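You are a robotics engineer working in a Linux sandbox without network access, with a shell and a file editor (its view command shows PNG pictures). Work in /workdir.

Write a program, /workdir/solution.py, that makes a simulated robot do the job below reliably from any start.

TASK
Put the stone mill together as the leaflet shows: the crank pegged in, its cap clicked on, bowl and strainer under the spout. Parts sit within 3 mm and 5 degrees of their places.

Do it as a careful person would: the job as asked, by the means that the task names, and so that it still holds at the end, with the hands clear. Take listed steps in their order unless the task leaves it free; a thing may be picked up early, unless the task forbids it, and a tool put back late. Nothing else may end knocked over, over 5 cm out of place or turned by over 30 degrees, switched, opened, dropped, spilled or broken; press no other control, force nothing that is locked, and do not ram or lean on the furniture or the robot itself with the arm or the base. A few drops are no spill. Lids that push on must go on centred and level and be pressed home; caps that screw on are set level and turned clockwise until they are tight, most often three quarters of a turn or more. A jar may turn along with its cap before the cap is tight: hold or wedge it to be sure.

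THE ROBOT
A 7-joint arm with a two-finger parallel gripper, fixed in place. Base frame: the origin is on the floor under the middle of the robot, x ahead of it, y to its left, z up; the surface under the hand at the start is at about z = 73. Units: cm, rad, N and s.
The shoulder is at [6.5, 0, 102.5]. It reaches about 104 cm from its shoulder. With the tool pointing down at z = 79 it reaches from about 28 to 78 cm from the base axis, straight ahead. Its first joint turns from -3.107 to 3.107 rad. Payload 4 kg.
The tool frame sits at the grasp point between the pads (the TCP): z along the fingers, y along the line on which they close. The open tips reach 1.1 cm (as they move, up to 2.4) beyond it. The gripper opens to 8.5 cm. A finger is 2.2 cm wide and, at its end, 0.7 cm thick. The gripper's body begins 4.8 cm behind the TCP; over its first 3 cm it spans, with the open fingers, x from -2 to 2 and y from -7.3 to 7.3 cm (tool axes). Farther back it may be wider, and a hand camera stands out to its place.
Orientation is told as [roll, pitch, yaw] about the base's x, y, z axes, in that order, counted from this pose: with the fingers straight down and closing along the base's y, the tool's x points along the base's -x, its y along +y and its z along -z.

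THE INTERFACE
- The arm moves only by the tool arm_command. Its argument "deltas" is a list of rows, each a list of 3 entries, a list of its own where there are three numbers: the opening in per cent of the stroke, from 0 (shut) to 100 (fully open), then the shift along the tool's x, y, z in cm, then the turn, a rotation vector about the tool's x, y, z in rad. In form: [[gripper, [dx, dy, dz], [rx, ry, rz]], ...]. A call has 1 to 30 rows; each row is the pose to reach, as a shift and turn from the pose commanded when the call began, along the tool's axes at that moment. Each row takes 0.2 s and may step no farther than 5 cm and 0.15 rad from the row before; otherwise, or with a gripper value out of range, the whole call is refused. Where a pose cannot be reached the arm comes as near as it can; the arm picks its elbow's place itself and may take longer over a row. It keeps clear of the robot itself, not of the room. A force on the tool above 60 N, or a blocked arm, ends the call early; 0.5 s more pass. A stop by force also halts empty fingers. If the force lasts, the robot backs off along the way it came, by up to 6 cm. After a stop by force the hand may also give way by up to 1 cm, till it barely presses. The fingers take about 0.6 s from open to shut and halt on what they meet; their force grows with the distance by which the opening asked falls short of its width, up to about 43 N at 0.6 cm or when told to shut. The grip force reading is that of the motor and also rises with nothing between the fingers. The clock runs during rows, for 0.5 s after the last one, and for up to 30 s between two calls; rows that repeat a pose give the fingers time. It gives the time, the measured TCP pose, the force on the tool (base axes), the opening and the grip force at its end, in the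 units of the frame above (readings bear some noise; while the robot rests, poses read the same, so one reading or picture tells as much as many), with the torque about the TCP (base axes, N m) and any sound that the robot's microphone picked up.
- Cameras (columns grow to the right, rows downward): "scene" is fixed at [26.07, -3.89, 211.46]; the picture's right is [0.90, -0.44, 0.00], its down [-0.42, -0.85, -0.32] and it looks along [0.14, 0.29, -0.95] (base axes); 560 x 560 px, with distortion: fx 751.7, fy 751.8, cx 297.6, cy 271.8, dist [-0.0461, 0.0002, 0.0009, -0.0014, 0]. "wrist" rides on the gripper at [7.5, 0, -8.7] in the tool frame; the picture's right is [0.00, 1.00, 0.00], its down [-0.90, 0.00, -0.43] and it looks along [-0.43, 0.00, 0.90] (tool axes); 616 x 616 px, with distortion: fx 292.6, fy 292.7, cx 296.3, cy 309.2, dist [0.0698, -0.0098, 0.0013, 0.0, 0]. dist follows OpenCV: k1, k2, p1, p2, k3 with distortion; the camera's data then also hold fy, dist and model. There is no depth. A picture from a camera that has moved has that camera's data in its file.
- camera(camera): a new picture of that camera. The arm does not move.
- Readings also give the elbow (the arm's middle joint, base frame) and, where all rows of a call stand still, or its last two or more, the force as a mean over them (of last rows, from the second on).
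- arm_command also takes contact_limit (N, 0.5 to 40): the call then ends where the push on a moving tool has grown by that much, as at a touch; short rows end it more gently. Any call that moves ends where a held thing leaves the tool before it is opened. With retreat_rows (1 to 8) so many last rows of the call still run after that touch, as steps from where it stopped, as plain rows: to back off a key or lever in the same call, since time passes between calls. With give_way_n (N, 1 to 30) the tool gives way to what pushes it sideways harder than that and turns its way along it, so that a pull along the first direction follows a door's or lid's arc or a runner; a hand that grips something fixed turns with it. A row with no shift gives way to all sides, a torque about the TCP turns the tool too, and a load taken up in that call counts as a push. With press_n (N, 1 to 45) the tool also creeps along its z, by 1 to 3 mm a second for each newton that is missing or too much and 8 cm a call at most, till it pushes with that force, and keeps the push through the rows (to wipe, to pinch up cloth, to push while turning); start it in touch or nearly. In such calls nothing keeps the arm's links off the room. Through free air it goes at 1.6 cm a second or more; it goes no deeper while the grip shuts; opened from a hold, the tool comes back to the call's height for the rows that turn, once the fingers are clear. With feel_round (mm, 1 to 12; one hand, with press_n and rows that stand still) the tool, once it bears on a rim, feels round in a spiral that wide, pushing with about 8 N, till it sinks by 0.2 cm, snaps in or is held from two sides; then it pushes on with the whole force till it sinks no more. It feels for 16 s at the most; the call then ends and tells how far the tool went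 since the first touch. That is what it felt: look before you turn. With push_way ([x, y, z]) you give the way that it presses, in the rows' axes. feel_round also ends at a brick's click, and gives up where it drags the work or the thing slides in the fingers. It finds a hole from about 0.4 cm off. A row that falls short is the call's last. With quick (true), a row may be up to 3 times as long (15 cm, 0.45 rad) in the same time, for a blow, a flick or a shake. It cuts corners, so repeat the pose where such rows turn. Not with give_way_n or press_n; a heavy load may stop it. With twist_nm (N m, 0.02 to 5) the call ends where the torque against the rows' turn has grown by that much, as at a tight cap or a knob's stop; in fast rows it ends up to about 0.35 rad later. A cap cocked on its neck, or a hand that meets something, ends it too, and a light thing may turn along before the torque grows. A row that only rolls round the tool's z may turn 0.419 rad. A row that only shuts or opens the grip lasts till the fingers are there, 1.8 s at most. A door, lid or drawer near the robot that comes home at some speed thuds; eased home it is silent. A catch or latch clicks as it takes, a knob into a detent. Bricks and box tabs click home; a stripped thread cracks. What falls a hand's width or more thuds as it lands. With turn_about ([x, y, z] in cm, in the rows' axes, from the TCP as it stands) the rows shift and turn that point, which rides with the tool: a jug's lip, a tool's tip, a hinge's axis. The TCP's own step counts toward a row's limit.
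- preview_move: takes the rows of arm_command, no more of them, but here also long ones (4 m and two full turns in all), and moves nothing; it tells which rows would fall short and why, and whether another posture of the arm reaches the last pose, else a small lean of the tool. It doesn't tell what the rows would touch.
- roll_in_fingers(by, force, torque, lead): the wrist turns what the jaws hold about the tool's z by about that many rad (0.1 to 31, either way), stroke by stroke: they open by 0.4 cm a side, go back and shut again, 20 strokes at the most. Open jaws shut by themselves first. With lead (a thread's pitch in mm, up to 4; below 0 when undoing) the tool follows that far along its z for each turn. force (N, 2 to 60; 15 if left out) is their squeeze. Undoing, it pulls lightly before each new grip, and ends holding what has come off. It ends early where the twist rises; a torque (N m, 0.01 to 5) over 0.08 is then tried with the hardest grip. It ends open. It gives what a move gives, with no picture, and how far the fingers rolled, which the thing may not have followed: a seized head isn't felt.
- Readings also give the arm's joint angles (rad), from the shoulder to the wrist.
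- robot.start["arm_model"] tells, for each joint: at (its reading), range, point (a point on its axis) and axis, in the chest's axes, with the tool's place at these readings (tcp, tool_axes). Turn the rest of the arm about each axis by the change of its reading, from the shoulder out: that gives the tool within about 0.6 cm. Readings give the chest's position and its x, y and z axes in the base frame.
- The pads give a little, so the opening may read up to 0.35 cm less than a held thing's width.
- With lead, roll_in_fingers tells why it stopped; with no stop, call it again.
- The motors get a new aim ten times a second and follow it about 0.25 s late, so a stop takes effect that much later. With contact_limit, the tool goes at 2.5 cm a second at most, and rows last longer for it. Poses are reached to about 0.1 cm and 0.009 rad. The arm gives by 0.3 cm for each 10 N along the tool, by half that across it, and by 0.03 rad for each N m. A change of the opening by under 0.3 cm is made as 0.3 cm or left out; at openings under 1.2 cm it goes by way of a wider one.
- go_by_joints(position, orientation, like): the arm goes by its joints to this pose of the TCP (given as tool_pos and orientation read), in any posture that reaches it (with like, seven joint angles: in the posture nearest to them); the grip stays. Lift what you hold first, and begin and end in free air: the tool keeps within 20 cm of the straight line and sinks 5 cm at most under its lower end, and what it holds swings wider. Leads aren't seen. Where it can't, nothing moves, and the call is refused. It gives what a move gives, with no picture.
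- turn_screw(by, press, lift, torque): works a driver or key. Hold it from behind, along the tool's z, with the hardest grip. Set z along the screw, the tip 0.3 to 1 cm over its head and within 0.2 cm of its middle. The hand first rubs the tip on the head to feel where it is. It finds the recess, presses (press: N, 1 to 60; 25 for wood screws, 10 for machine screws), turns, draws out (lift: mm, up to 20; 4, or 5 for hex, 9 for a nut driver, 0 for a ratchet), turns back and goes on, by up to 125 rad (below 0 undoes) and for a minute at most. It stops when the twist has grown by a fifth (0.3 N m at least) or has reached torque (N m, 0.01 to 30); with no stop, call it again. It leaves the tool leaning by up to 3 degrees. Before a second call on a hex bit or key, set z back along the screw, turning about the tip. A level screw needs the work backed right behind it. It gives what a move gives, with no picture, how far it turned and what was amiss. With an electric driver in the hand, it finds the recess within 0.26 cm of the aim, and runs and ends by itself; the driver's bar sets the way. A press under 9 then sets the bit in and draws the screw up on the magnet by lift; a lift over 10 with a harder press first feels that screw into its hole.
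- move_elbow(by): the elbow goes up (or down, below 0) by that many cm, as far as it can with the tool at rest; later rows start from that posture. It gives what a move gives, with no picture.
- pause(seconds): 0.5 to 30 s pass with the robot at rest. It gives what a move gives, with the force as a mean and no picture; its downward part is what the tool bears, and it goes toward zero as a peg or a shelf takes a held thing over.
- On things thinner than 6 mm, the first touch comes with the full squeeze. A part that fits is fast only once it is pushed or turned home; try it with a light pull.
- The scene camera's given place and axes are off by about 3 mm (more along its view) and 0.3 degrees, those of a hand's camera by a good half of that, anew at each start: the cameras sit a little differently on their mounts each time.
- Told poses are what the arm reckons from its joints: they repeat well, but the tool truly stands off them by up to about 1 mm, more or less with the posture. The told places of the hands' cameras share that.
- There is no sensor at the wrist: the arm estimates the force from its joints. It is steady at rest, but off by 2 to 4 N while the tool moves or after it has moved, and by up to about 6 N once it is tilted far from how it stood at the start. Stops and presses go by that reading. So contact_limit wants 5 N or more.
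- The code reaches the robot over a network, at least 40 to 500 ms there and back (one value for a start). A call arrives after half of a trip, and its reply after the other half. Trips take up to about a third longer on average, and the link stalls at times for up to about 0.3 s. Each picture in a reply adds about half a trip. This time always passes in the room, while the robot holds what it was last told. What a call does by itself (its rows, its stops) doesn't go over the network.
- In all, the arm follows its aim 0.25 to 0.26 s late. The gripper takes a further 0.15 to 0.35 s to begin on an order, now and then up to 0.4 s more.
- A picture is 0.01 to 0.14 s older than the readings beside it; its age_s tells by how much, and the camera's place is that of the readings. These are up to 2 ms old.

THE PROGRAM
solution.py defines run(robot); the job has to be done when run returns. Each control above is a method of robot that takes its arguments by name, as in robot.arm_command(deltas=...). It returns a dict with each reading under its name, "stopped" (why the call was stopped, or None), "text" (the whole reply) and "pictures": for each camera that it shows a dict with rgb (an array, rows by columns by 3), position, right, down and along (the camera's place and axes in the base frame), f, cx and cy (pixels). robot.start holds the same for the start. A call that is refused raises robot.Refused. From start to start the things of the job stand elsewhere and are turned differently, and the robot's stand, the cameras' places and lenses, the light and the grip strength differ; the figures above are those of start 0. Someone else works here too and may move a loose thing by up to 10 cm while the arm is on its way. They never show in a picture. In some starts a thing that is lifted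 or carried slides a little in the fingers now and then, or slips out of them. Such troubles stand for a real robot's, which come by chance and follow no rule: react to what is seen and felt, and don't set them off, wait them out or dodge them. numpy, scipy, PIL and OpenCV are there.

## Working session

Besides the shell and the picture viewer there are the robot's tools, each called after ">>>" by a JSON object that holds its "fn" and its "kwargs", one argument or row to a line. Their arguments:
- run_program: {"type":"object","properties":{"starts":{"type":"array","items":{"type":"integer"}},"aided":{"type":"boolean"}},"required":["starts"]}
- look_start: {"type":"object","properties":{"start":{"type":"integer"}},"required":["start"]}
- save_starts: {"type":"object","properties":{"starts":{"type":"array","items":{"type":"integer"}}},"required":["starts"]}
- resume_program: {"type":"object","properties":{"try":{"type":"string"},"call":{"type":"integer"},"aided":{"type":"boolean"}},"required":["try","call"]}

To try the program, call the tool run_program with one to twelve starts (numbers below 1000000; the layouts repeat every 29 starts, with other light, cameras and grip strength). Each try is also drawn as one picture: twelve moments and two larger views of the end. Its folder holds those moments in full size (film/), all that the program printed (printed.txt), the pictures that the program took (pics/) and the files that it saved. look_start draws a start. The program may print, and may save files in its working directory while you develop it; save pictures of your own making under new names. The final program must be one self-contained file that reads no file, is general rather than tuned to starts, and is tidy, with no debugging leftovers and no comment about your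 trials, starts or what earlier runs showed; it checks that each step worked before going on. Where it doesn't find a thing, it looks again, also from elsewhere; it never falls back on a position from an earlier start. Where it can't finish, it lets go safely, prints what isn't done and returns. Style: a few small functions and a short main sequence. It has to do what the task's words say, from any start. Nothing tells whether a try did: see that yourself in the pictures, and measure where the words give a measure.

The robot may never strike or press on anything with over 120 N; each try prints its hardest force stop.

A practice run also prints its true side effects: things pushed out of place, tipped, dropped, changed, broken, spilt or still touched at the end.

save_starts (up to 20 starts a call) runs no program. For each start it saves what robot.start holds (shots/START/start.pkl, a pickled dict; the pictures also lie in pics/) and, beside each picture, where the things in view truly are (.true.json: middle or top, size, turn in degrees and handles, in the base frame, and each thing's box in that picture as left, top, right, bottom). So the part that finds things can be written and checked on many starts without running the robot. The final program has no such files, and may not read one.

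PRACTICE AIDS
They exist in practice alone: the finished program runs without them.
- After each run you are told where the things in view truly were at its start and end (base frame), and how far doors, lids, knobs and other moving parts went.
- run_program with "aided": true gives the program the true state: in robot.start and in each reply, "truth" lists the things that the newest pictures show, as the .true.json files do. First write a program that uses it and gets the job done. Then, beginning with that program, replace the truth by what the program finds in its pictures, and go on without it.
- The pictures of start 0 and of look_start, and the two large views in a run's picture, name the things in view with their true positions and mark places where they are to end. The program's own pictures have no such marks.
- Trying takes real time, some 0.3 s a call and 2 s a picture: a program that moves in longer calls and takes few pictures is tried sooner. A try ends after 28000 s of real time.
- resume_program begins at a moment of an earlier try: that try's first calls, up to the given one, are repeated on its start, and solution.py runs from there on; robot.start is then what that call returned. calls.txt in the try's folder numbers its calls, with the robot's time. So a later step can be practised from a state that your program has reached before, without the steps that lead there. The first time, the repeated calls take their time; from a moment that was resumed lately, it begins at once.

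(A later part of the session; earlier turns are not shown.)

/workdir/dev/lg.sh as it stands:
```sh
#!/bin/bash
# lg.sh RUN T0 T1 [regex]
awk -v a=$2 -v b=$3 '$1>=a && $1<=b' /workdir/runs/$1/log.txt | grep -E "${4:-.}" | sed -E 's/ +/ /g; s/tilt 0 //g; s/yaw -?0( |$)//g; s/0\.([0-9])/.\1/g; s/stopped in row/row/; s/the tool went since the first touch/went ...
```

>>> {"fn": "run_program", "kwargs": {
  "starts": [128,129,130,131,132,133,134,135,136,137,138,139],
  "aided": true
}}

```text
start 128: the program ran to its end; ended at 712 s after 364 calls; force stops 0; side effects: none; picture: runs/044_start128/film.png
truly, at the start (base frame, cm): mill bed middle [46.6, 38.6, 78.9], turned 47.0 degrees; bronze bush middle [49.3, 3.9, 74.1], turned -126.0 degrees; pivot pin middle [15.2, 34.9, 75.6], turned -31.0 degrees; upper millstone middle [33.5, 54.1, 75.7], turned -104.0 degrees; crank arm middle [31.0, 14.4, 74.0], turned 127.0 degrees; locking peg middle [19.8, 21.7, 75.1], turned -140.0 degrees; crank spindle middle [22.4, 30.7, 77.7], turned -31.0 degrees; crank grip middle [37.7, 19.1, 75.5], turned 116.0 degrees; bean hopper middle [46.7, 12.6, 75.3], turned 4.0 degrees; soy milk bowl middle [60.9, 26.8, 75.1], turned -29.0 degrees; strainer middle [65.9, 4.5, 74.4], turned -102.0 degrees; spindle cap middle [74.9, 26.3, 73.7], turned 179.0 degrees; peg block middle [21.2, 31.4, 74.2], turned -31.0 degrees; red cake box lid flap middle [16.9, 47.1, 73.1], turned to 0.0 degrees (shut 90.0, open 0.0); red cake box lid middle [10.1, 53.9, 73.1], turned to 0.0 degrees (shut 90.0, open 0.0); red cake box right lid wing middle [3.9, 47.3, 73.1], turned to 0.0 degrees (shut 90.0, open 0.0)
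truly, at the end (base frame, cm): mill bed middle [46.6, 38.6, 78.9], turned 47.0 degrees; upper millstone middle [42.9, 34.4, 87.5], turned 47.0 degrees; crank arm middle [38.3, 29.5, 87.9], turned 47.0 degrees; locking peg middle [40.5, 31.9, 89.4], turned -153.0 degrees; crank grip middle [36.2, 27.3, 91.8], turned -158.0 degrees; bean hopper middle [44.7, 36.5, 91.3], turned 39.0 degrees; soy milk bowl middle [52.7, 45.2, 76.6], turned 67.0 degrees; strainer middle [53.7, 46.3, 78.2], turned 47.0 degrees; spindle cap middle [36.2, 27.2, 95.2], turned -161.0 degrees; peg block middle [21.2, 31.3, 74.2], turned -31.0 degrees; red cake box lid flap middle [16.9, 47.1, 73.1], turned to 0.0 degrees (shut 90.0, open 0.0); red cake box lid middle [10.1, 53.9, 73.1], turned to 0.0 degrees (shut 90.0, open 0.0); red cake box left lid wing middle [16.8, 60.1, 73.1], turned to 0.0 degrees (shut 90.0, open 0.0); red cake box right lid wing middle [3.9, 47.3, 73.1], turned to 0.0 degrees (shut 90.0, open 0.0)
truly, parts that move: red cake box lid flap turns from 90 (shut) to 0 (open) degrees: 0 at the start, 0 to 0 on the way, 0 at the end; red cake box lid turns from 90 (shut) to 0 (open) degrees: 0 at the start, 0 to 0 on the way, 0 at the end; red cake box right lid wing turns from 90 (shut) to 0 (open) degrees: 0 at the start, 0 to 0 on the way, 0 at the end; red cake box left lid wing turns from 90 (shut) to 0 (open) degrees: 0 at the start, 0 to 0 on the way, 0 at the end
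711 The mill is put together.

start 129: the program ran to its end; ended at 743 s after 386 calls; force stops 0; side effects: none; picture: runs/044_start129/film.png
truly, at the start (base frame, cm): mill bed middle [55.2, 29.9, 78.9], turned -49.0 degrees; bronze bush middle [38.1, 21.0, 74.1], turned -6.0 degrees; pivot pin middle [21.1, 33.5, 75.6], turned -43.0 degrees; upper millstone middle [43.6, 52.9, 75.7], turned -102.0 degrees; crank arm middle [41.8, 16.7, 74.0], turned -145.0 degrees; locking peg middle [28.4, 43.8, 75.1], turned -101.0 degrees; crank spindle middle [27.2, 27.8, 77.7], turned -43.0 degrees; crank grip middle [14.0, 30.9, 75.5], turned -155.0 degrees; bean hopper middle [30.2, 18.3, 75.3], turned 73.0 degrees; soy milk bowl middle [71.3, 2.5, 75.1], turned -41.0 degrees; strainer middle [52.0, 1.2, 74.4], turned 66.0 degrees; spindle cap middle [30.2, 35.2, 73.7], turned 73.0 degrees; peg block middle [26.1, 28.7, 74.2], turned -43.0 degrees
truly, at the end (base frame, cm): mill bed middle [55.2, 29.9, 78.9], turned -49.0 degrees; upper millstone middle [51.6, 34.0, 87.5], turned -48.0 degrees; crank arm middle [47.2, 39.0, 87.9], turned -49.0 degrees; locking peg middle [49.3, 36.6, 89.4], turned -123.0 degrees; crank grip middle [45.1, 41.4, 91.8], turned -146.0 degrees; bean hopper middle [53.4, 32.1, 91.3], turned 64.0 degrees; soy milk bowl middle [61.3, 23.1, 76.6], turned 30.0 degrees; strainer middle [62.3, 21.9, 78.2], turned -48.0 degrees; spindle cap middle [45.1, 41.4, 95.2], turned 79.0 degrees; peg block middle [26.2, 28.7, 74.2], turned -43.0 degrees; red cake box lid flap middle [20.5, 43.6, 73.1], turned to 0.0 degrees (shut 90.0, open 0.0); mill leaflet middle [76.8, 42.1, 86.3], turned -37.0 degrees; red cake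 box lid middle [13.7, 50.4, 73.1], turned to 0.0 degrees (shut 90.0, open 0.0); red cake box left lid wing middle [20.3, 56.6, 73.1], turned to 0.0 degrees (shut 90.0, open 0.0); red cake box right lid wing middle [7.5, 43.7, 73.1], turned to 0.0 degrees (shut 90.0, open 0.0)
truly, parts that move: red cake box lid flap turns from 90 (shut) to 0 (open) degrees: 0 at the start, 0 to 0 on the way, 0 at the end; red cake box right lid wing turns from 90 (shut) to 0 (open) degrees: 0 at the start, 0 to 0 on the way, 0 at the end; red cake box lid turns from 90 (shut) to 0 (open) degrees: 0 at the start, 0 to 0 on the way, 0 at the end; red cake box left lid wing turns from 90 (shut) to 0 (open) degrees: 0 at the start, 0 to 0 on the way, 0 at the end
742 The mill is put together.

start 130: the program ran to its end; ended at 701 s after 361 calls; force stops 0; side effects: none; picture: runs/044_start130/film.png
truly, at the start (base frame, cm): mill bed middle [49.1, 37.9, 78.9], turned -43.0 degrees; bronze bush middle [42.2, 22.3, 74.1], turned 178.0 degrees; pivot pin middle [26.6, 35.7, 75.6], turned -42.0 degrees; upper millstone middle [31.5, 56.1, 75.7], turned -121.0 degrees; crank arm middle [41.2, 12.2, 74.0], turned -100.0 degrees; locking peg middle [25.1, 27.8, 75.1], turned 166.0 degrees; crank spindle middle [32.8, 30.1, 77.7], turned -42.0 degrees; crank grip middle [44.6, 0.8, 75.5], turned 46.0 degrees; bean hopper middle [22.1, 21.2, 75.3], turned -148.0 degrees; soy milk bowl middle [71.0, 5.6, 75.1], turned -52.0 degrees; strainer middle [55.7, -0.6, 74.4], turned 58.0 degrees; spindle cap middle [18.3, 33.6, 73.7], turned -137.0 degrees; peg block middle [31.8, 31.0, 74.2], turned -42.0 degrees
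truly, at the end (base frame, cm): mill bed middle [49.1, 37.9, 78.9], turned -43.0 degrees; upper millstone middle [45.1, 41.6, 87.5], turned -44.0 degrees; crank arm middle [40.3, 46.3, 87.9], turned -44.0 degrees; locking peg middle [42.6, 44.0, 89.4], turned 164.0 degrees; crank grip middle [38.1, 48.5, 91.8], turned 124.0 degrees; bean hopper middle [47.1, 39.7, 91.3], turned -172.0 degrees; soy milk bowl middle [55.8, 31.6, 76.6], turned 48.0 degrees; strainer middle [56.9, 30.6, 78.2], turned -43.0 degrees; spindle cap middle [38.1, 48.5, 95.2], turned -146.0 degrees; peg block middle [31.7, 31.0, 74.2], turned -42.0 degrees; red cake box lid flap middle [16.9, 47.1, 73.1], turned to 0.0 degrees (shut 90.0, open 0.0); red cake box lid middle [10.1, 53.9, 73.1], turned to 0.0 degrees (shut 90.0, open 0.0); red cake box left lid wing middle [16.8, 60.1, 73.1], turned to 0.0 degrees (shut 90.0, open 0.0); red cake box right lid wing middle [3.9, 47.3, 73.1], turned to 0.0 degrees (shut 90.0, open 0.0); yellow mooncake middle [22.6, 69.7, 74.9], turned 6.0 degrees
truly, parts that move: red cake box lid flap turns from 90 (shut) to 0 (open) degrees: 0 at the start, 0 to 0 on the way, 0 at the end; red cake box right lid wing turns from 90 (shut) to 0 (open) degrees: 0 at the start, 0 to 0 on the way, 0 at the end; red cake box lid turns from 90 (shut) to 0 (open) degrees: 0 at the start, 0 to 0 on the way, 0 at the end; red cake box left lid wing turns from 90 (shut) to 0 (open) degrees: 0 at the start, 0 to 0 on the way, 0 at the end
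701 The mill is put together.

start 131: the program ran to its end; ended at 695 s after 390 calls; force stops 0; side effects: none; picture: runs/044_start131/film.png
truly, at the start (base frame, cm): mill bed middle [48.8, 37.8, 78.9], turned -51.0 degrees; bronze bush middle [16.8, 35.4, 74.1], turned 137.0 degrees; pivot pin middle [21.7, 42.8, 75.6], turned -49.0 degrees; upper millstone middle [36.7, 64.7, 75.7], turned 168.0 degrees; crank arm middle [35.2, 24.7, 74.0], turned -176.0 degrees; locking peg middle [27.8, 45.4, 75.1], turned -46.0 degrees; crank spindle middle [27.2, 36.4, 77.7], turned -49.0 degrees; crank grip middle [40.6, 12.9, 75.5], turned 121.0 degrees; bean hopper middle [5.6, 47.3, 75.6], turned 165.0 degrees; soy milk bowl middle [72.2, 17.3, 75.1], turned -65.0 degrees; strainer middle [61.1, 8.0, 74.4], turned -48.0 degrees; spindle cap middle [31.4, 52.8, 73.7], turned 57.0 degrees; peg block middle [26.3, 37.5, 74.2], turned -49.0 degrees; red cake box lid flap middle [9.6, 50.7, 73.1], turned to -0.0 degrees (shut 90.0, open 0.0)
truly, at the end (base frame, cm): mill bed middle [48.8, 37.8, 78.9], turned -51.0 degrees; upper millstone middle [45.3, 42.2, 87.5], turned -51.0 degrees; crank arm middle [41.2, 47.5, 87.9], turned -52.0 degrees; locking peg middle [43.2, 44.9, 89.4], turned -52.0 degrees; crank spindle middle [39.3, 49.9, 91.1], turned -45.0 degrees; crank grip middle [39.3, 49.9, 91.8], turned 180.0 degrees; bean hopper middle [47.0, 40.1, 91.3], turned 129.0 degrees; soy milk bowl middle [54.6, 30.7, 76.6], turned 10.0 degrees; strainer middle [55.6, 29.5, 78.2], turned -51.0 degrees; spindle cap middle [39.3, 50.0, 95.2], turned -1.0 degrees; peg block middle [26.3, 37.5, 74.2], turned -49.0 degrees; red cake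 box lid flap middle [9.6, 50.7, 73.2], turned to -0.0 degrees (shut 90.0, open 0.0)
truly, parts that move: red cake box lid flap turns from 90 (shut) to 0 (open) degrees: -0 at the start, -0 to -0 on the way, -0 at the end; red cake box left lid wing turns from 90 (shut) to 0 (open) degrees: 0 at the start, 0 to 0 on the way, 0 at the end; red cake box lid turns from 90 (shut) to 0 (open) degrees: -0 at the start, -0 to -0 on the way, 0 at the end; red cake box right lid wing turns from 90 (shut) to 0 (open) degrees: 0 at the start, 0 to 0 on the way, 0 at the end
90 pin: these have been moved: block
695 The mill is put together.

start 132: the program ran to its end; ended at 650 s after 366 calls; force stops 0; side effects: none; picture: runs/044_start132/film.png
truly, at the start (base frame, cm): mill bed middle [45.4, 36.8, 78.9], turned -35.0 degrees; bronze bush middle [35.1, 18.9, 74.1], turned -44.0 degrees; pivot pin middle [12.3, 44.6, 75.6], turned -48.0 degrees; upper millstone middle [28.2, 55.0, 75.7], turned 36.0 degrees; crank arm middle [28.3, 27.7, 74.0], turned -158.0 degrees; locking peg middle [27.2, 66.1, 75.1], turned 35.0 degrees; crank spindle middle [17.9, 38.4, 77.7], turned -48.0 degrees; crank grip middle [29.4, 18.4, 75.5], turned -88.0 degrees; bean hopper middle [16.8, 46.8, 75.3], turned 43.0 degrees; soy milk bowl middle [57.9, 9.3, 75.1], turned -30.0 degrees; strainer middle [48.4, 0.3, 74.4], turned -48.0 degrees; spindle cap middle [41.9, 18.1, 73.7], turned -55.0 degrees; peg block middle [17.0, 39.4, 74.2], turned -48.0 degrees; red cake box lid flap middle [9.9, 54.2, 73.1], turned to 0.0 degrees (shut 90.0, open 0.0)
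truly, at the end (base frame, cm): mill bed middle [45.4, 36.8, 78.9], turned -35.0 degrees; upper millstone middle [40.9, 40.0, 87.5], turned -35.0 degrees; crank arm middle [35.5, 44.0, 87.9], turned -37.0 degrees; locking peg middle [38.1, 42.1, 89.4], turned 20.0 degrees; crank grip middle [33.0, 45.9, 91.8], turned -62.0 degrees; bean hopper middle [43.1, 38.4, 91.3], turned 7.0 degrees; soy milk bowl middle [53.0, 31.6, 76.6], turned 62.0 degrees; strainer middle [54.3, 30.8, 78.2], turned -35.0 degrees; spindle cap middle [33.0, 45.9, 95.2], turned -26.0 degrees; peg block middle [17.0, 39.4, 74.2], turned -48.0 degrees; red cake box lid flap middle [9.9, 54.2, 73.1], turned to 0.0 degrees (shut 90.0, open 0.0)
truly, parts that move: red cake box lid flap turns from 90 (shut) to 0 (open) degrees: 0 at the start, 0 to 0 on the way, 0 at the end; red cake box left lid wing turns from 90 (shut) to 0 (open) degrees: 0 at the start, 0 to 0 on the way, 0 at the end; red cake box lid turns from 90 (shut) to 0 (open) degrees: 0 at the start, 0 to 0 on the way, 0 at the end; red cake box right lid wing turns from 90 (shut) to 0 (open) degrees: 0 at the start, 0 to 0 on the way, 0 at the end
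650 The mill is put together.

start 133: the program ran to its end; ended at 694 s after 372 calls; force stops 0; side effects: none; picture: runs/044_start133/film.png
truly, at the start (base frame, cm): mill bed middle [48.2, 42.1, 78.9], turned -53.0 degrees; bronze bush middle [7.5, 42.7, 74.1], turned -71.0 degrees; pivot pin middle [13.9, 49.4, 75.6], turned -58.0 degrees; upper millstone middle [24.9, 57.1, 75.7], turned -108.0 degrees; crank arm middle [40.1, 26.8, 74.0], turned -51.0 degrees; locking peg middle [37.7, 65.1, 75.1], turned 133.0 degrees; crank spindle middle [18.4, 42.3, 77.7], turned -58.0 degrees; crank grip middle [35.6, 20.8, 75.5], turned -27.0 degrees; bean hopper middle [30.5, 35.2, 75.3], turned -71.0 degrees; soy milk bowl middle [69.0, 27.1, 75.1], turned -79.0 degrees; strainer middle [55.1, 9.1, 74.4], turned -63.0 degrees; spindle cap middle [59.4, 21.4, 73.7], turned -150.0 degrees; peg block middle [17.7, 43.4, 74.2], turned -58.0 degrees; red cake box lid flap middle [13.4, 57.7, 73.1], turned to 0.0 degrees (shut 90.0, open 0.0); red cake box right lid wing middle [0.4, 57.9, 73.1], turned to 0.0 degrees (shut 90.0, open 0.0); red cake box lid middle [6.6, 64.5, 73.1], turned to 0.0 degrees (shut 90.0, open 0.0)
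truly, at the end (base frame, cm): mill bed middle [48.2, 42.1, 78.9], turned -53.0 degrees; upper millstone middle [44.9, 46.5, 87.5], turned -52.0 degrees; crank arm middle [40.8, 51.9, 87.9], turned -54.0 degrees; locking peg middle [42.8, 49.3, 89.4], turned 117.0 degrees; crank spindle middle [39.0, 54.3, 91.1], turned -74.0 degrees; crank grip middle [39.0, 54.4, 91.8], turned -9.0 degrees; bean hopper middle [46.6, 44.3, 91.3], turned -113.0 degrees; soy milk bowl middle [53.7, 34.7, 76.6], turned -55.0 degrees; strainer middle [54.7, 33.6, 78.2], turned -53.0 degrees; spindle cap middle [39.0, 54.4, 95.2], turned -104.0 degrees; peg block middle [17.7, 43.4, 74.2], turned -58.0 degrees; red cake box lid flap middle [13.4, 57.7, 73.1], turned to 0.0 degrees (shut 90.0, open 0.0); mill leaflet middle [58.2, 66.2, 86.3], turned -49.0 degrees
truly, parts that move: red cake box lid flap turns from 90 (shut) to 0 (open) degrees: 0 at the start, 0 to 0 on the way, 0 at the end; red cake box right lid wing turns from 90 (shut) to 0 (open) degrees: 0 at the start, 0 to 0 on the way, 0 at the end; red cake box lid turns from 90 (shut) to 0 (open) degrees: 0 at the start, 0 to 0 on the way, 0 at the end; red cake box left lid wing turns from 90 (shut) to 0 (open) degrees: 0 at the start, 0 to 0 on the way, 0 at the end
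98 pin: these have been moved: block
245 crank: it is not where it was
694 The mill is put together.

start 134: the program ran to its end; ended at 681 s after 367 calls; force stops 0; side effects: none; picture: runs/044_start134/film.png
truly, at the start (base frame, cm): mill bed middle [43.3, 50.8, 78.9], turned -56.0 degrees; bronze bush middle [25.2, 45.8, 74.1], turned -151.0 degrees; pivot pin middle [11.2, 51.5, 75.6], turned -45.0 degrees; upper millstone middle [26.7, 70.1, 75.7], turned -62.0 degrees; crank arm middle [38.0, 31.0, 74.0], turned 160.0 degrees; locking peg middle [11.3, 45.6, 75.1], turned -32.0 degrees; crank spindle middle [17.1, 45.5, 77.7], turned -45.0 degrees; crank grip middle [57.6, 27.3, 75.5], turned -44.0 degrees; bean hopper middle [13.9, 37.5, 75.3], turned -109.0 degrees; soy milk bowl middle [68.2, 32.6, 75.1], turned 108.0 degrees; strainer middle [49.4, 15.6, 74.4], turned 80.0 degrees; spindle cap middle [27.1, 33.2, 73.7], turned 150.0 degrees; peg block middle [16.1, 46.5, 74.2], turned -45.0 degrees
truly, at the end (base frame, cm): mill bed middle [38.1, 52.1, 78.9], turned -53.0 degrees; upper millstone middle [34.8, 56.6, 87.5], turned -52.0 degrees; crank arm middle [30.7, 61.9, 87.9], turned -53.0 degrees; locking peg middle [32.6, 59.4, 89.4], turned 9.0 degrees; crank spindle middle [28.9, 64.4, 91.1], turned -35.0 degrees; crank grip middle [28.8, 64.5, 91.8], turned 4.0 degrees; bean hopper middle [36.5, 54.4, 91.3], turned -127.0 degrees; soy milk bowl middle [43.5, 44.7, 76.6], turned 150.0 degrees; strainer middle [44.4, 43.5, 78.2], turned -53.0 degrees; spindle cap middle [28.8, 64.5, 95.2], turned -176.0 degrees; peg block middle [16.0, 46.5, 74.2], turned -45.0 degrees; red cake box lid flap middle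 [9.9, 61.2, 73.1], turned to 0.0 degrees (shut 90.0, open 0.0); red cake box lid middle [3.1, 68.1, 73.1], turned to 0.0 degrees (shut 90.0, open 0.0); red cake box right lid wing middle [-3.1, 61.4, 73.1], turned to 0.0 degrees (shut 90.0, open 0.0); red cake box left lid wing middle [9.7, 74.3, 73.1], turned to 0.0 degrees (shut 90.0, open 0.0)
truly, parts that move: red cake box lid flap turns from 90 (shut) to 0 (open) degrees: 0 at the start, 0 to 0 on the way, 0 at the end; red cake box left lid wing turns from 90 (shut) to 0 (open) degrees: 0 at the start, 0 to 0 on the way, 0 at the end; red cake box lid turns from 90 (shut) to 0 (open) degrees: 0 at the start, 0 to 0 on the way, 0 at the end; red cake box right lid wing turns from 90 (shut) to 0 (open) degrees: 0 at the start, 0 to 0 on the way, 0 at the end
681 The mill is put together.

start 135: the program ran to its end; ended at 882 s after 476 calls; force stops 0; side effects: none; picture: runs/044_start135/film.png
truly, at the start (base frame, cm): mill bed middle [58.2, 41.8, 78.9], turned -44.0 degrees; bronze bush middle [50.0, 27.4, 74.1], turned 119.0 degrees; pivot pin middle [21.2, 50.9, 75.6], turned -45.0 degrees; upper millstone middle [34.2, 66.3, 75.7], turned -38.0 degrees; crank arm middle [28.9, 34.2, 74.0], turned -53.0 degrees; locking peg middle [39.1, 33.3, 75.1], turned 166.0 degrees; crank spindle middle [27.2, 45.1, 77.7], turned -45.0 degrees; crank grip middle [36.6, 46.3, 75.5], turned 159.0 degrees; bean hopper middle [39.9, 21.1, 75.3], turned 38.0 degrees; soy milk bowl middle [77.3, 26.8, 75.1], turned 23.0 degrees; strainer middle [52.5, 13.8, 74.4], turned 49.0 degrees; spindle cap middle [36.6, 54.2, 73.7], turned -106.0 degrees
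truly, at the end (base frame, cm): mill bed middle [58.2, 41.8, 78.9], turned -44.0 degrees; upper millstone middle [30.7, 58.6, 75.7], turned -42.0 degrees; crank arm middle [28.9, 34.2, 74.0], turned -53.0 degrees; locking peg middle [39.1, 33.3, 75.1], turned 166.0 degrees; crank spindle middle [27.0, 45.2, 77.7], turned -43.0 degrees; crank grip middle [36.6, 46.3, 75.5], turned 159.0 degrees; bean hopper middle [39.9, 21.1, 75.3], turned 38.0 degrees; soy milk bowl middle [77.3, 26.8, 75.1], turned 23.0 degrees; strainer middle [52.5, 13.8, 74.4], turned 49.0 degrees; spindle cap middle [36.6, 54.2, 73.7], turned -106.0 degrees; red cake box lid flap middle [16.9, 61.2, 73.1], turned to 0.0 degrees (shut 90.0, open 0.0); peg block middle [26.0, 46.2, 74.2], turned -44.0 degrees; red cake box left lid wing middle [16.8, 74.3, 73.1], turned to 0.0 degrees (shut 90.0, open 0.0); red cake box lid middle [10.1, 68.1, 73.1], turned to 0.0 degrees (shut 90.0, open 0.0); yellow mooncake middle [22.6, 83.9, 74.9], turned 6.0 degrees; red cake box right lid wing middle [3.9, 61.4, 73.1], turned to 0.0 degrees (shut 90.0, open 0.0)
truly, parts that move: red cake box lid flap turns from 90 (shut) to 0 (open) degrees: 0 at the start, 0 to 0 on the way, 0 at the end; red cake box lid turns from 90 (shut) to 0 (open) degrees: 0 at the start, 0 to 0 on the way, 0 at the end; red cake box right lid wing turns from 90 (shut) to 0 (open) degrees: 0 at the start, 0 to 0 on the way, 0 at the end; red cake box left lid wing turns from 90 (shut) to 0 (open) degrees: 0 at the start, 0 to 0 on the way, 0 at the end
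214 pin: it does not go in
333 stone: the fingers met something
390 stone: the fingers met something
448 stone: the fingers met something
508 stone: the fingers met something
568 stone: the fingers met something
627 stone: the fingers met something
689 stone: the fingers met something
751 stone: the fingers met something
816 stone: the fingers met something
879 stone: the fingers met something
882 Stopped, as the stone could not be put in its place. Not done: stone, crank, peg, spindle, grip, cap, hopper, bowl, strainer.

start 136: the program ran to its end; ended at 1146 s after 627 calls; force stops 0; side effects: none; picture: runs/044_start136/film.png
truly, at the start (base frame, cm): mill bed middle [44.1, 41.2, 78.9], turned -45.0 degrees; bronze bush middle [48.4, 53.9, 74.1], turned 159.0 degrees; pivot pin middle [14.7, 47.9, 75.6], turned -45.0 degrees; upper millstone middle [31.7, 63.2, 75.7], turned 175.0 degrees; crank arm middle [10.4, 44.4, 74.0], turned -45.0 degrees; locking peg middle [6.5, 41.4, 75.1], turned -66.0 degrees; crank spindle middle [20.6, 42.0, 77.7], turned -45.0 degrees; crank grip middle [15.6, 37.2, 75.5], turned -170.0 degrees; bean hopper middle [29.1, 35.2, 75.3], turned 179.0 degrees; soy milk bowl middle [64.0, 10.0, 75.1], turned -98.0 degrees; strainer middle [34.7, 21.6, 74.4], turned -171.0 degrees; spindle cap middle [49.6, 11.4, 73.7], turned -35.0 degrees; peg block middle [19.7, 43.0, 74.2], turned -45.0 degrees
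truly, at the end (base frame, cm): mill bed middle [44.1, 41.2, 78.9], turned -45.0 degrees; bronze bush middle [40.2, 45.2, 84.5], turned -139.0 degrees; pivot pin middle [38.8, 42.8, 85.7], turned -40.0 degrees; upper millstone middle [63.7, 24.6, 75.7], turned -68.0 degrees; crank arm middle [10.4, 44.4, 74.0], turned -45.0 degrees; locking peg middle [6.5, 41.4, 75.1], turned -66.0 degrees; crank spindle middle [20.5, 42.1, 77.7], turned -44.0 degrees; crank grip middle [15.6, 37.2, 75.5], turned -170.0 degrees; bean hopper middle [29.1, 35.2, 75.3], turned 179.0 degrees; soy milk bowl middle [64.0, 10.0, 75.1], turned -98.0 degrees; strainer middle [34.7, 21.6, 74.4], turned -171.0 degrees; spindle cap middle [49.6, 11.4, 73.7], turned -35.0 degrees; mill leaflet middle [69.5, 56.3, 86.3], turned -51.0 degrees; peg block middle [19.5, 43.1, 74.2], turned -45.0 degrees; red cake box lid flap middle [13.4, 57.7, 73.1], turned to 0.0 degrees (shut 90.0, open 0.0); yellow mooncake middle [19.1, 80.3, 74.9], turned 6.0 degrees
truly, parts that move: red cake box lid flap turns from 90 (shut) to 0 (open) degrees: 0 at the start, 0 to 0 on the way, 0 at the end; red cake box left lid wing turns from 90 (shut) to 0 (open) degrees: 0 at the start, 0 to 0 on the way, 0 at the end; red cake box lid turns from 90 (shut) to 0 (open) degrees: 0 at the start, 0 to 0 on the way, 0 at the end; red cake box right lid wing turns from 90 (shut) to 0 (open) degrees: 0 at the start, 0 to 0 on the way, 0 at the end
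124 pin: these have been moved: block
399 stone: it does not go in
579 stone: it does not go in
785 stone: it does not go in
929 pin: these have been moved: bed
1045 pin: it is not where it was
1146 Stopped, as the pin was not found again. Not done: pin, stone, crank, peg, spindle, grip, cap, hopper, bowl, strainer.

start 137: the program ran to its end; ended at 661 s after 357 calls; force stops 0; side effects: none; picture: runs/044_start137/film.png
truly, at the start (base frame, cm): mill bed middle [55.5, 42.3, 78.9], turned -68.0 degrees; bronze bush middle [36.9, 32.3, 74.1], turned 119.0 degrees; pivot pin middle [23.4, 46.2, 75.6], turned -41.0 degrees; upper millstone middle [42.7, 67.8, 75.7], turned -53.0 degrees; crank arm middle [33.2, 28.7, 74.0], turned -45.0 degrees; locking peg middle [38.4, 18.2, 75.1], turned 39.0 degrees; crank spindle middle [29.8, 40.7, 77.7], turned -41.0 degrees; crank grip middle [40.8, 24.1, 75.5], turned -53.0 degrees; bean hopper middle [17.3, 52.7, 75.6], turned -144.0 degrees; soy milk bowl middle [77.3, 15.9, 75.1], turned 63.0 degrees; strainer middle [49.4, 15.6, 74.4], turned 116.0 degrees; spindle cap middle [43.0, 29.2, 73.7], turned 179.0 degrees; red cake box lid flap middle [17.2, 54.9, 73.1], turned to -0.0 degrees (shut 90.0, open 0.0); peg block middle [28.7, 41.7, 74.2], turned -41.0 degrees; red cake box right lid wing middle [4.3, 55.9, 73.2], turned to 0.0 degrees (shut 90.0, open 0.0); red cake box lid middle [10.9, 62.1, 73.2], turned to 0.0 degrees (shut 90.0, open 0.0)
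truly, at the end (base frame, cm): mill bed middle [55.5, 42.3, 78.9], turned -68.0 degrees; upper millstone middle [53.4, 47.4, 87.5], turned -67.0 degrees; crank arm middle [50.9, 53.7, 87.9], turned -68.0 degrees; locking peg middle [52.1, 50.7, 89.4], turned 62.0 degrees; crank spindle middle [49.7, 56.5, 91.1], turned -50.0 degrees; crank grip middle [49.7, 56.5, 91.8], turned -37.0 degrees; bean hopper middle [54.4, 44.9, 91.3], turned 177.0 degrees; soy milk bowl middle [59.0, 33.6, 76.6], turned -174.0 degrees; strainer middle [59.6, 32.2, 78.2], turned -68.0 degrees; spindle cap middle [49.7, 56.6, 95.2], turned -161.0 degrees; peg block middle [28.7, 41.7, 74.2], turned -41.0 degrees; red cake box lid flap middle [17.2, 54.9, 73.1], turned to -0.0 degrees (shut 90.0, open 0.0)
truly, parts that move: red cake box lid flap turns from 90 (shut) to 0 (open) degrees: -0 at the start, -0 to -0 on the way, -0 at the end; red cake box right lid wing turns from 90 (shut) to 0 (open) degrees: 0 at the start, 0 to 0 on the way, 0 at the end; red cake box lid turns from 90 (shut) to 0 (open) degrees: 0 at the start, 0 to 0 on the way, -0 at the end; red cake box left lid wing turns from 90 (shut) to 0 (open) degrees: 0 at the start, 0 to 0 on the way, 0 at the end
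660 The mill is put together.

start 138: the program ran to its end; ended at 719 s after 387 calls; force stops 0; side effects: none; picture: runs/044_start138/film.png
truly, at the start (base frame, cm): mill bed middle [55.5, 44.7, 78.9], turned -43.0 degrees; bronze bush middle [44.7, 63.6, 74.1], turned -28.0 degrees; pivot pin middle [26.7, 44.2, 75.6], turned -71.0 degrees; upper millstone middle [34.9, 57.7, 75.7], turned 47.0 degrees; crank arm middle [42.7, 28.1, 74.0], turned -67.0 degrees; locking peg middle [29.0, 50.8, 75.1], turned 176.0 degrees; crank spindle middle [29.4, 36.3, 77.7], turned -71.0 degrees; crank grip middle [43.0, 17.3, 75.5], turned 1.0 degrees; bean hopper middle [14.9, 45.7, 75.3], turned 159.0 degrees; soy milk bowl middle [76.7, 18.7, 75.1], turned -131.0 degrees; strainer middle [57.7, 15.8, 74.4], turned -40.0 degrees; spindle cap middle [53.0, 25.0, 73.7], turned 56.0 degrees; peg block middle [28.9, 37.6, 74.2], turned -71.0 degrees
truly, at the end (base frame, cm): mill bed middle [55.5, 44.7, 78.9], turned -43.0 degrees; upper millstone middle [51.6, 48.5, 87.5], turned -42.0 degrees; crank arm middle [46.6, 53.1, 87.9], turned -43.0 degrees; locking peg middle [49.0, 50.9, 89.4], turned 174.0 degrees; crank grip middle [44.4, 55.3, 91.8], turned 64.0 degrees; bean hopper middle [53.6, 46.6, 91.3], turned 119.0 degrees; soy milk bowl middle [62.2, 38.6, 76.6], turned -75.0 degrees; strainer middle [63.3, 37.6, 78.2], turned -43.0 degrees; spindle cap middle [44.4, 55.3, 95.2], turned 123.0 degrees; peg block middle [28.9, 37.6, 74.2], turned -71.0 degrees; red cake box lid flap middle [20.5, 57.7, 73.1], turned to 0.0 degrees (shut 90.0, open 0.0); mill leaflet middle [80.0, 54.5, 86.3], turned -51.0 degrees; red cake box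 lid middle [13.7, 64.5, 73.1], turned to 0.0 degrees (shut 90.0, open 0.0); red cake box left lid wing middle [20.3, 70.7, 73.1], turned to 0.0 degrees (shut 90.0, open 0.0)
truly, parts that move: red cake box lid flap turns from 90 (shut) to 0 (open) degrees: 0 at the start, 0 to 0 on the way, 0 at the end; red cake box left lid wing turns from 90 (shut) to 0 (open) degrees: 0 at the start, 0 to 0 on the way, 0 at the end; red cake box right lid wing turns from 90 (shut) to 0 (open) degrees: 0 at the start, 0 to 0 on the way, 0 at the end; red cake box lid turns from 90 (shut) to 0 (open) degrees: 0 at the start, 0 to 0 on the way, 0 at the end
541 bowl: these have been moved: strainer
718 The mill is put together.

start 139: the program ran to its end; ended at 646 s after 360 calls; force stops 0; side effects: none; picture: runs/044_start139/film.png
truly, at the start (base frame, cm): mill bed middle [49.5, 43.5, 78.9], turned -48.0 degrees; bronze bush middle [27.1, 58.2, 74.1], turned 90.0 degrees; pivot pin middle [15.6, 46.4, 75.6], turned -44.0 degrees; upper millstone middle [33.3, 66.9, 75.7], turned -169.0 degrees; crank arm middle [16.5, 36.0, 74.0], turned -49.0 degrees; locking peg middle [32.7, 32.8, 75.1], turned 59.0 degrees; crank spindle middle [21.6, 40.6, 77.7], turned -44.0 degrees; crank grip middle [21.5, 64.2, 75.5], turned -126.0 degrees; bean hopper middle [25.2, 37.1, 76.5], turned -44.0 degrees; soy milk bowl middle [65.5, 20.2, 75.1], turned 149.0 degrees; strainer middle [50.2, 14.8, 74.4], turned -134.0 degrees; spindle cap middle [31.0, 55.4, 73.7], turned -46.0 degrees; peg block middle [20.6, 41.5, 74.2], turned -44.0 degrees
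truly, at the end (base frame, cm): mill bed middle [49.5, 43.5, 78.9], turned -48.0 degrees; upper millstone middle [45.8, 47.7, 87.5], turned -47.0 degrees; crank arm middle [41.2, 52.6, 87.9], turned -48.0 degrees; locking peg middle [43.4, 50.2, 89.4], turned 59.0 degrees; crank spindle middle [39.2, 54.9, 91.1], turned -93.0 degrees; crank grip middle [39.2, 55.0, 91.8], turned -133.0 degrees; bean hopper middle [47.6, 45.7, 91.3], turned -51.0 degrees; soy milk bowl middle [55.6, 36.8, 76.6], turned -166.0 degrees; strainer middle [56.6, 35.7, 78.2], turned -48.0 degrees; spindle cap middle [39.1, 55.0, 95.2], turned -129.0 degrees; peg block middle [20.6, 41.6, 74.2], turned -44.0 degrees; red cake box lid flap middle [13.4, 57.7, 73.1], turned to 0.0 degrees (shut 90.0, open 0.0)
truly, parts that move: red cake box lid flap turns from 90 (shut) to 0 (open) degrees: 0 at the start, 0 to 0 on the way, 0 at the end; red cake box left lid wing turns from 90 (shut) to 0 (open) degrees: 0 at the start, 0 to 0 on the way, 0 at the end; red cake box lid turns from 90 (shut) to 0 (open) degrees: 0 at the start, 0 to 0 on the way, 0 at the end; red cake box right lid wing turns from 90 (shut) to 0 (open) degrees: 0 at the start, 0 to 0 on the way, 0 at the end
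645 The mill is put together.
```

```bash
cd /workdir
W=200 dev/lg.sh 044_start135 0 400 | cut -c1-200 | head -110
```

```text
 8 swing [-.69 .56 -1.15 1.44 .51 1.46 2.69] [ .65 -.24 -.02 2.12 -.02 .83 .03]
 28 plan bush .01 lean 0 w 2.00 target None shift None q [ .96 .28 -.05 1.6 .03 .83 -.03]
 56 hover bush (5.16 27.69 73.07 yaw 24.7 tilt 1.0) .89 moved .25 err [.15 .28 .07] tilt 0
 63 took bush w 2.00 short .05
 69 held bush s.85 slid [-.09 -.11 -.06] [.2 0. 0. ] misfit [3.38 .26 0. ] err [.05 .15 .14] tilt 1
 69 mill bed s.82 err [.17 .48 .46] | bed s.82 err [.17 .49 .48] 
 72 held bush s.96 slid [ .2 -.08 -.28] [ .3 -.4 -.1] misfit [2.18 .23 .01] err [.13 .32 .36] tilt 1
 72 mill bed s.80 err [.17 .49 .46] 
 74 held bush s.99 slid [ .02 -.02 -.03] [ .1 0. -0. ] misfit [1.88 .07 0. ] err [.07 .34 .44] tilt 1
 74 mill bed s.79 err [.18 .49 .45] 
 81 held bush s1.00 slid [-0. -.01 -0. ] [ 0. -.3 -0. ] misfit [-.04 .08 0. ] err [.06 .35 .41] tilt 0
 81 pushed bush True left -.04 F [ .5 -2.3 3.1]
 86 in_place bush .80 misfit [-.25 .13 0. ] err [.06 .29 .22] bed s.80 err [.18 .49 .47] 
 86 plan pin .01 lean 0 w 1.00 target None shift None q [ .76 .98 .01 .68 -0. 1.47 .14]
 96 hover pin (21.21 51.38 73.87 yaw 68.0 tilt .3) .74 moved .11 err [.02 .48 .47] tilt 0
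 104 took pin w .99 short -.06
 110 held pin s1.00 slid [-.58 -.02 -.06] [ .1 -.2 0. ] misfit [4.42 .61 .01] err [-.02 -.16 .53] tilt 0
 110 mill bed s.83 err [.29 .45 .46] | bed s.83 err [.29 .44 .47] | bush s.70 err [.23 .36 .47] tilt 0
 114 held pin s.98 slid [ .08 -0. .09] [-.1 -8.9 -0. ] misfit [2.55 .36 .16] err [-.05 -.16 .5 ] tilt 0
 114 mill bed s.80 err [.28 .46 .45] | bush s.30 err [.22 .38 .45] tilt 0
 116 held pin s1.00 slid [-.11 .01 -.62] [-.2 .3 -0. ] misfit [3.39 .18 .01] err [-.33 -.36 1.03] tilt 9
 116 mill bed s.82 err [.21 .4 .5 ] | bush s.11 err [.15 .32 .5 ] tilt 0
 118 held pin s1.00 slid [ 0. -0. -.01] [-.1 -.1 -0. ] misfit [2.75 .07 .01] err [-.3 -.29 1.04] tilt 9
 118 mill bed s.82 err [.23 .4 .48] | bush s.00 err [.16 .32 .48] tilt 0
 124 ! ['row 6: contact'] F [ 1.1 -1.7 2. ] z 91.1 w .99
 126 held pin s1.00 slid [-.01 0. -.01] [-.1 .1 -0. ] misfit [2.78 .02 .01] err [-.25 -.28 1.06] tilt 9
 126 pushed pin False left 2.77 F [ .8 -4.1 11.5]
 129 held pin s1.00 slid [ .02 -0. .01] [-0. -0. -0.] misfit [2.77 .05 .01] err [-.28 -.27 1.05] tilt 8
 129 mill bed s.81 err [.21 .4 .48] | bush s.01 err [.15 .31 .48] tilt 0
 135 ! ['row 6: contact'] F [ 1.8 -1. 1.6] z 91.1 w .99
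 137 held pin s1.00 slid [ .01 -0. .01] [-0. .2 -0. ] misfit [2.77 .1 .01] err [-.27 -.31 1.04] tilt 9
 137 pushed pin False left 2.78 F [ .5 -3.2 12.4]
 140 held pin s1.00 slid [-.01 0. -.01] [-0. -0. -0.] misfit [2.79 .16 0. ] err [-.2 -.29 1.07] tilt 8
 140 mill bed s.79 err [.22 .4 .5 ] | bush s.05 err [.15 .32 .49] tilt 1
 146 ! ['row 8: contact'] F [ 2.7 -1.2 1.6] z 91.0 w .99
 148 held pin s1.00 slid [ .54 -.03 .05] [ .1 -.2 0. ] misfit [2.71 .92 .01] err [.33 .21 1.01] tilt 2
 148 pushed pin False left 2.68 F [ 1.6 -1.7 11.4]
 151 held pin s1.00 slid [ .09 -.01 .1 ] [ .1 -1.2 0. ] misfit [2.5 .31 .04] err [.41 .26 .9 ] tilt 3
 151 mill bed s.82 err [.21 .41 .48] | bush s.00 err [.15 .32 .48] tilt 1
 153 held pin s1.00 slid [ .08 -0. .03] [-0. 1.2 -0. ] misfit [2.67 .23 .02] err [.45 .28 .95] tilt 1
 153 mill bed s.79 err [.2 .39 .52] | bush s.84 err [.11 .29 .52] tilt 0
 155 held pin s1.00 slid [ .13 -.01 .02] [.1 3.3 0. ] misfit [2.66 .27 .06] err [.53 .44 .97] tilt 1
 155 mill bed s.81 err [.21 .37 .5 ] | bush s.91 err [.21 .26 .5 ] tilt 0
 159 ! ['row 7: contact'] F [ 3.8 -1.5 .9] z 91.0 w .99
 161 held pin s1.00 slid [ .11 -.01 .02] [.1 2.2 0. ] misfit [2.58 .29 .05] err [.71 .58 .88] tilt 5
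 161 pushed pin False left 2.58 F [ 4.2 -2.4 11.5]
 165 held pin s1.00 slid [ .02 0. -.04] [0. 1.5 0. ] misfit [2.72 .17 .06] err [.78 .56 .92] tilt 6
 165 mill bed s.81 err [.27 .42 .48] | bush s.98 err [.27 .31 .48] tilt 0
 167 held pin s1.00 slid [ .13 -.01 .04] [ .2 6.7 -0. ] misfit [2.69 .44 .11] err [.93 .69 .86] tilt 9
 167 mill bed s.79 err [.29 .46 .47] | bush s.90 err [.3 .33 .47] tilt 0
 174 ! ['row 13: contact'] F [ .4 -1.2 1.2] z 9.0 w .99
 176 held pin s1.00 slid [.03 0. .02] [ 0. -.2 0. ] misfit [1.53 .17 .01] err [1.08 .88 .6 ] tilt 21
 176 pushed pin False left 1.55 F [ .1 -1.9 11.2]
 180 held pin s1.00 slid [-.12 0. -.09] [ .1 -.1 -0. ] misfit [3.65 .14 .01] err [.98 .75 .71] tilt 22
 180 mill bed s.80 err [.32 .49 .42] | bush s.81 err [.27 .38 .42] tilt 0
 181 held pin s1.00 slid [ .24 -.01 .05] [ .1 3. -0. ] misfit [2.65 .43 .05] err [1.18 .99 .67] tilt 21
 181 mill bed s.78 err [.34 .51 .4 ] | bush s.72 err [.28 .4 .4 ] tilt 0
 187 ! ['row 12: contact'] F [ .6 -1.9 .7] z 89.9 w .99
 189 held pin s1.00 slid [ .04 -0. .05] [ .1 -.3 -0. ] misfit [1.38 .16 0. ] err [1.28 .99 .49] tilt 27
 189 pushed pin False left 1.44 F [ 2.6 -.8 1.6]
 192 held pin s1.00 slid [-.05 0. .02] [ 0. -1.1 -0. ] misfit [3.57 .39 .03] err [1.22 .99 .47] tilt 28
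 192 mill bed s.81 err [.35 .49 .41] | bush s.76 err [.29 .38 .41] tilt 0
 194 held pin s1.00 slid [ .17 -.01 -0. ] [ .1 2.7 -0. ] misfit [2.63 .36 .05] err [1.39 1.13 .54] tilt 26
 194 mill bed s.76 err [.32 .51 .41] | bush s.84 err [.26 .4 .41] tilt 0
 196 held pin s1.00 slid [-.02 0. -.01] [ 0. -0. 0.] misfit [2.69 .1 .03] err [1.32 1.14 .5 ] tilt 27
 196 mill bed s.76 err [.34 .52 .39] | bush s.84 err [.29 .4 .39] tilt 0
 204 ! ['row 14: contact'] F [-1.6 -1.7 -.4] z 89.8 w .99
 206 held pin s1.00 slid [ .01 -0. 0. ] [ .1 -.1 -0. ] misfit [1.27 .25 .01] err [1.39 1.11 .47] tilt 31
 206 pushed pin False left 1.27 F [ 0. .4 11.6]
 214 ! ['out of reach, approached as far as the arm can: row 1 (row 1: joint 4 at its end (1 is at the shoulder); short by .6 cm and .0 rad)'] F [-.3 -1.5 -1.3] z 9.1 w .99
 214 ## pin: it does not go in
 224 ! ['out of reach, approached as far as the arm can: row 1'] F [-.5 -1.5 .5] z 98.6 w 8.51
 224 elbow [ 1.47 .73 1.42 1.67 -1. 1.12 .79] [ 1.02 .41 .52 1.66 -.33 .78 .27] [ .01 -.03 -.08]
 226 ! ['out of reach, approached as far as the arm can: row 1'] F [ 2.4 -1.4 .3] z 98.6 w 8.51
 226 elbow [ 1.02 .34 .52 1.79 -.33 .64 .3 ] [ 1.02 .34 .52 1.79 -.33 .64 .3 ] [ .01 0. -.03]
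 230 ! ['out of reach, approached as far as the arm can: row 1'] F [ .5 -.4 1.1] z 98.6 w 8.51
 230 elbow [ 1. .6 .43 1.36 -.36 .81 .26] [ .89 .58 .23 1.35 -.2 .78 .14] [0. 0. .05]
 233 detect pin (47.07 42.61 75.39 yaw .0 tilt .1) .43 err [-6.83 -3.19 -8.51] tilt 90
 233 in_place pin .46 misfit [-.19 .23 0. ] err [ .63 .1 -.11] tilt 90 bed s.90 err [.05 .29 .58] | bush s.37 err [-0. .21 .59] tilt 0
 248 ! ['out of reach, approached as far as the arm can: row 1'] F [ .5 -2.2 -.7] z 105.6 w 8.51
 248 elbow [ .69 -.29 .43 2.14 .25 .85 -.28] [ .69 -.29 .43 2.14 .25 .85 -.28] [.01 .01 .01]
 253 ! ['out of reach, approached as far as the arm can: row 1'] F [ 1.7 -2.1 1.4] z 105.6 w 8.51
 253 elbow [ .7 .29 .48 1.61 -.21 .85 .18] [ .7 .29 .48 1.61 -.21 .85 .18] [-.02 -.01 .02]
 258 detect pin (26.34 48.37 75.90 yaw .0 tilt .1) .34 err [-27.56 2.57 -8. ] tilt 90
 258 in_place pin .48 misfit [-.29 .22 0. ] err [ .62 .1 -.21] tilt 90 bed s.79 err [.04 .31 .58] | bush s.28 err [-.01 .22 .58] tilt 0
 276 reviewed; to do ['pin', 'stone', 'crank'] set()
 276 plan stone 2.99 lean 20 w 3.40 target None shift [-3.5 -8.29 -0. ] q [ 1.05 .33 .32 1.78 -.2 .62 .18]
 284 hover stone (34.17 66.49 73.30 yaw -35.3 tilt .3) .80 moved .47 err [-.02 .2 .3 ] yaw 3
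 300 plan stone 2.70 lean 0 w 7.20 target None shift None q [ 1.25 .87 .16 1.27 -.21 .67 .17]
 306 hover stone (3.63 58.57 73.12 yaw -36.5 tilt .2) .13 moved .53 err [-.08 -.02 .12] yaw 7
 306 hover stone (3.79 59.00 73.46 yaw -42.6 tilt .2) 1.00 moved .94 err [.1 .4 .46] 
 306 hover stone (3.79 59.00 73.46 yaw -42.6 tilt .2) 1.00 moved 1.18 err [.1 .4 .46] 
 306 plan stone 2.71 lean 0 w 7.20 target None shift None q [ 1.3 .98 .25 1.01 -.22 1.19 -.11]
 312 hover stone (3.85 58.98 73.47 yaw -42.8 tilt .3) .96 moved .10 err [.17 .37 .47] 
 317 ! ['row 10: contact'] F [ 2.4 -2.6 2. ] z 79.4 w 8.51
 320 ! ['row 10: contact'] F [-.5 -3.2 0. ] z 79.5 w 8.51
 324 ! ['row 9: contact'] F [-.2 -1.8 1.4] z 79.5 w 8.51
 328 ! ['row 10: contact'] F [ .1 -.7 2.5] z 79.4 w 8.51
 332 ! ['row 10: contact'] F [ .3 -2.6 -.7] z 79.4 w 8.51
 333 ## stone: the fingers met something
 346 detect stone (3.59 58.90 73.38 yaw -42.5 tilt .1) .89 err [-.11 .3 .38] 
 346 in_place stone .11 misfit [-.23 .03 0. ] err [ 23.54 -12.71 12.15] yaw -2 bed s.69 err [-0. .3 .58] 
 360 in_place pin .41 misfit [-.03 .01 0. ] err [.4 .09 .06] tilt 90 bed s.89 err [.05 .3 .59] | bush s.26 err [0. .21 .59] tilt 0
 360 reviewed; to do ['stone', 'crank', 'peg'] set()
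 360 plan stone 2.69 lean 0 w 7.20 target None shift None q [ 1.03 .32 .3 1.78 -.2 .61 .18]
 370 hover stone (3.87 58.98 73.47 yaw -42.7 tilt .3) .97 moved .34 err [.18 .37 .47] yaw -1
 374 ! ['row 10: contact'] F [ 1. 1.2 -.4] z 79.4 w 8.51
 378 ! ['row 9: contact'] F [-.1 -.8 2.1] z 79.5 w 8.51
 382 ! ['row 9: contact'] F [ .2 -1. 2.2] z 79.5 w 8.51
 385 ! ['row 11: contact'] F [-.7 -2.3 .4] z 79.4 w 8.51
```

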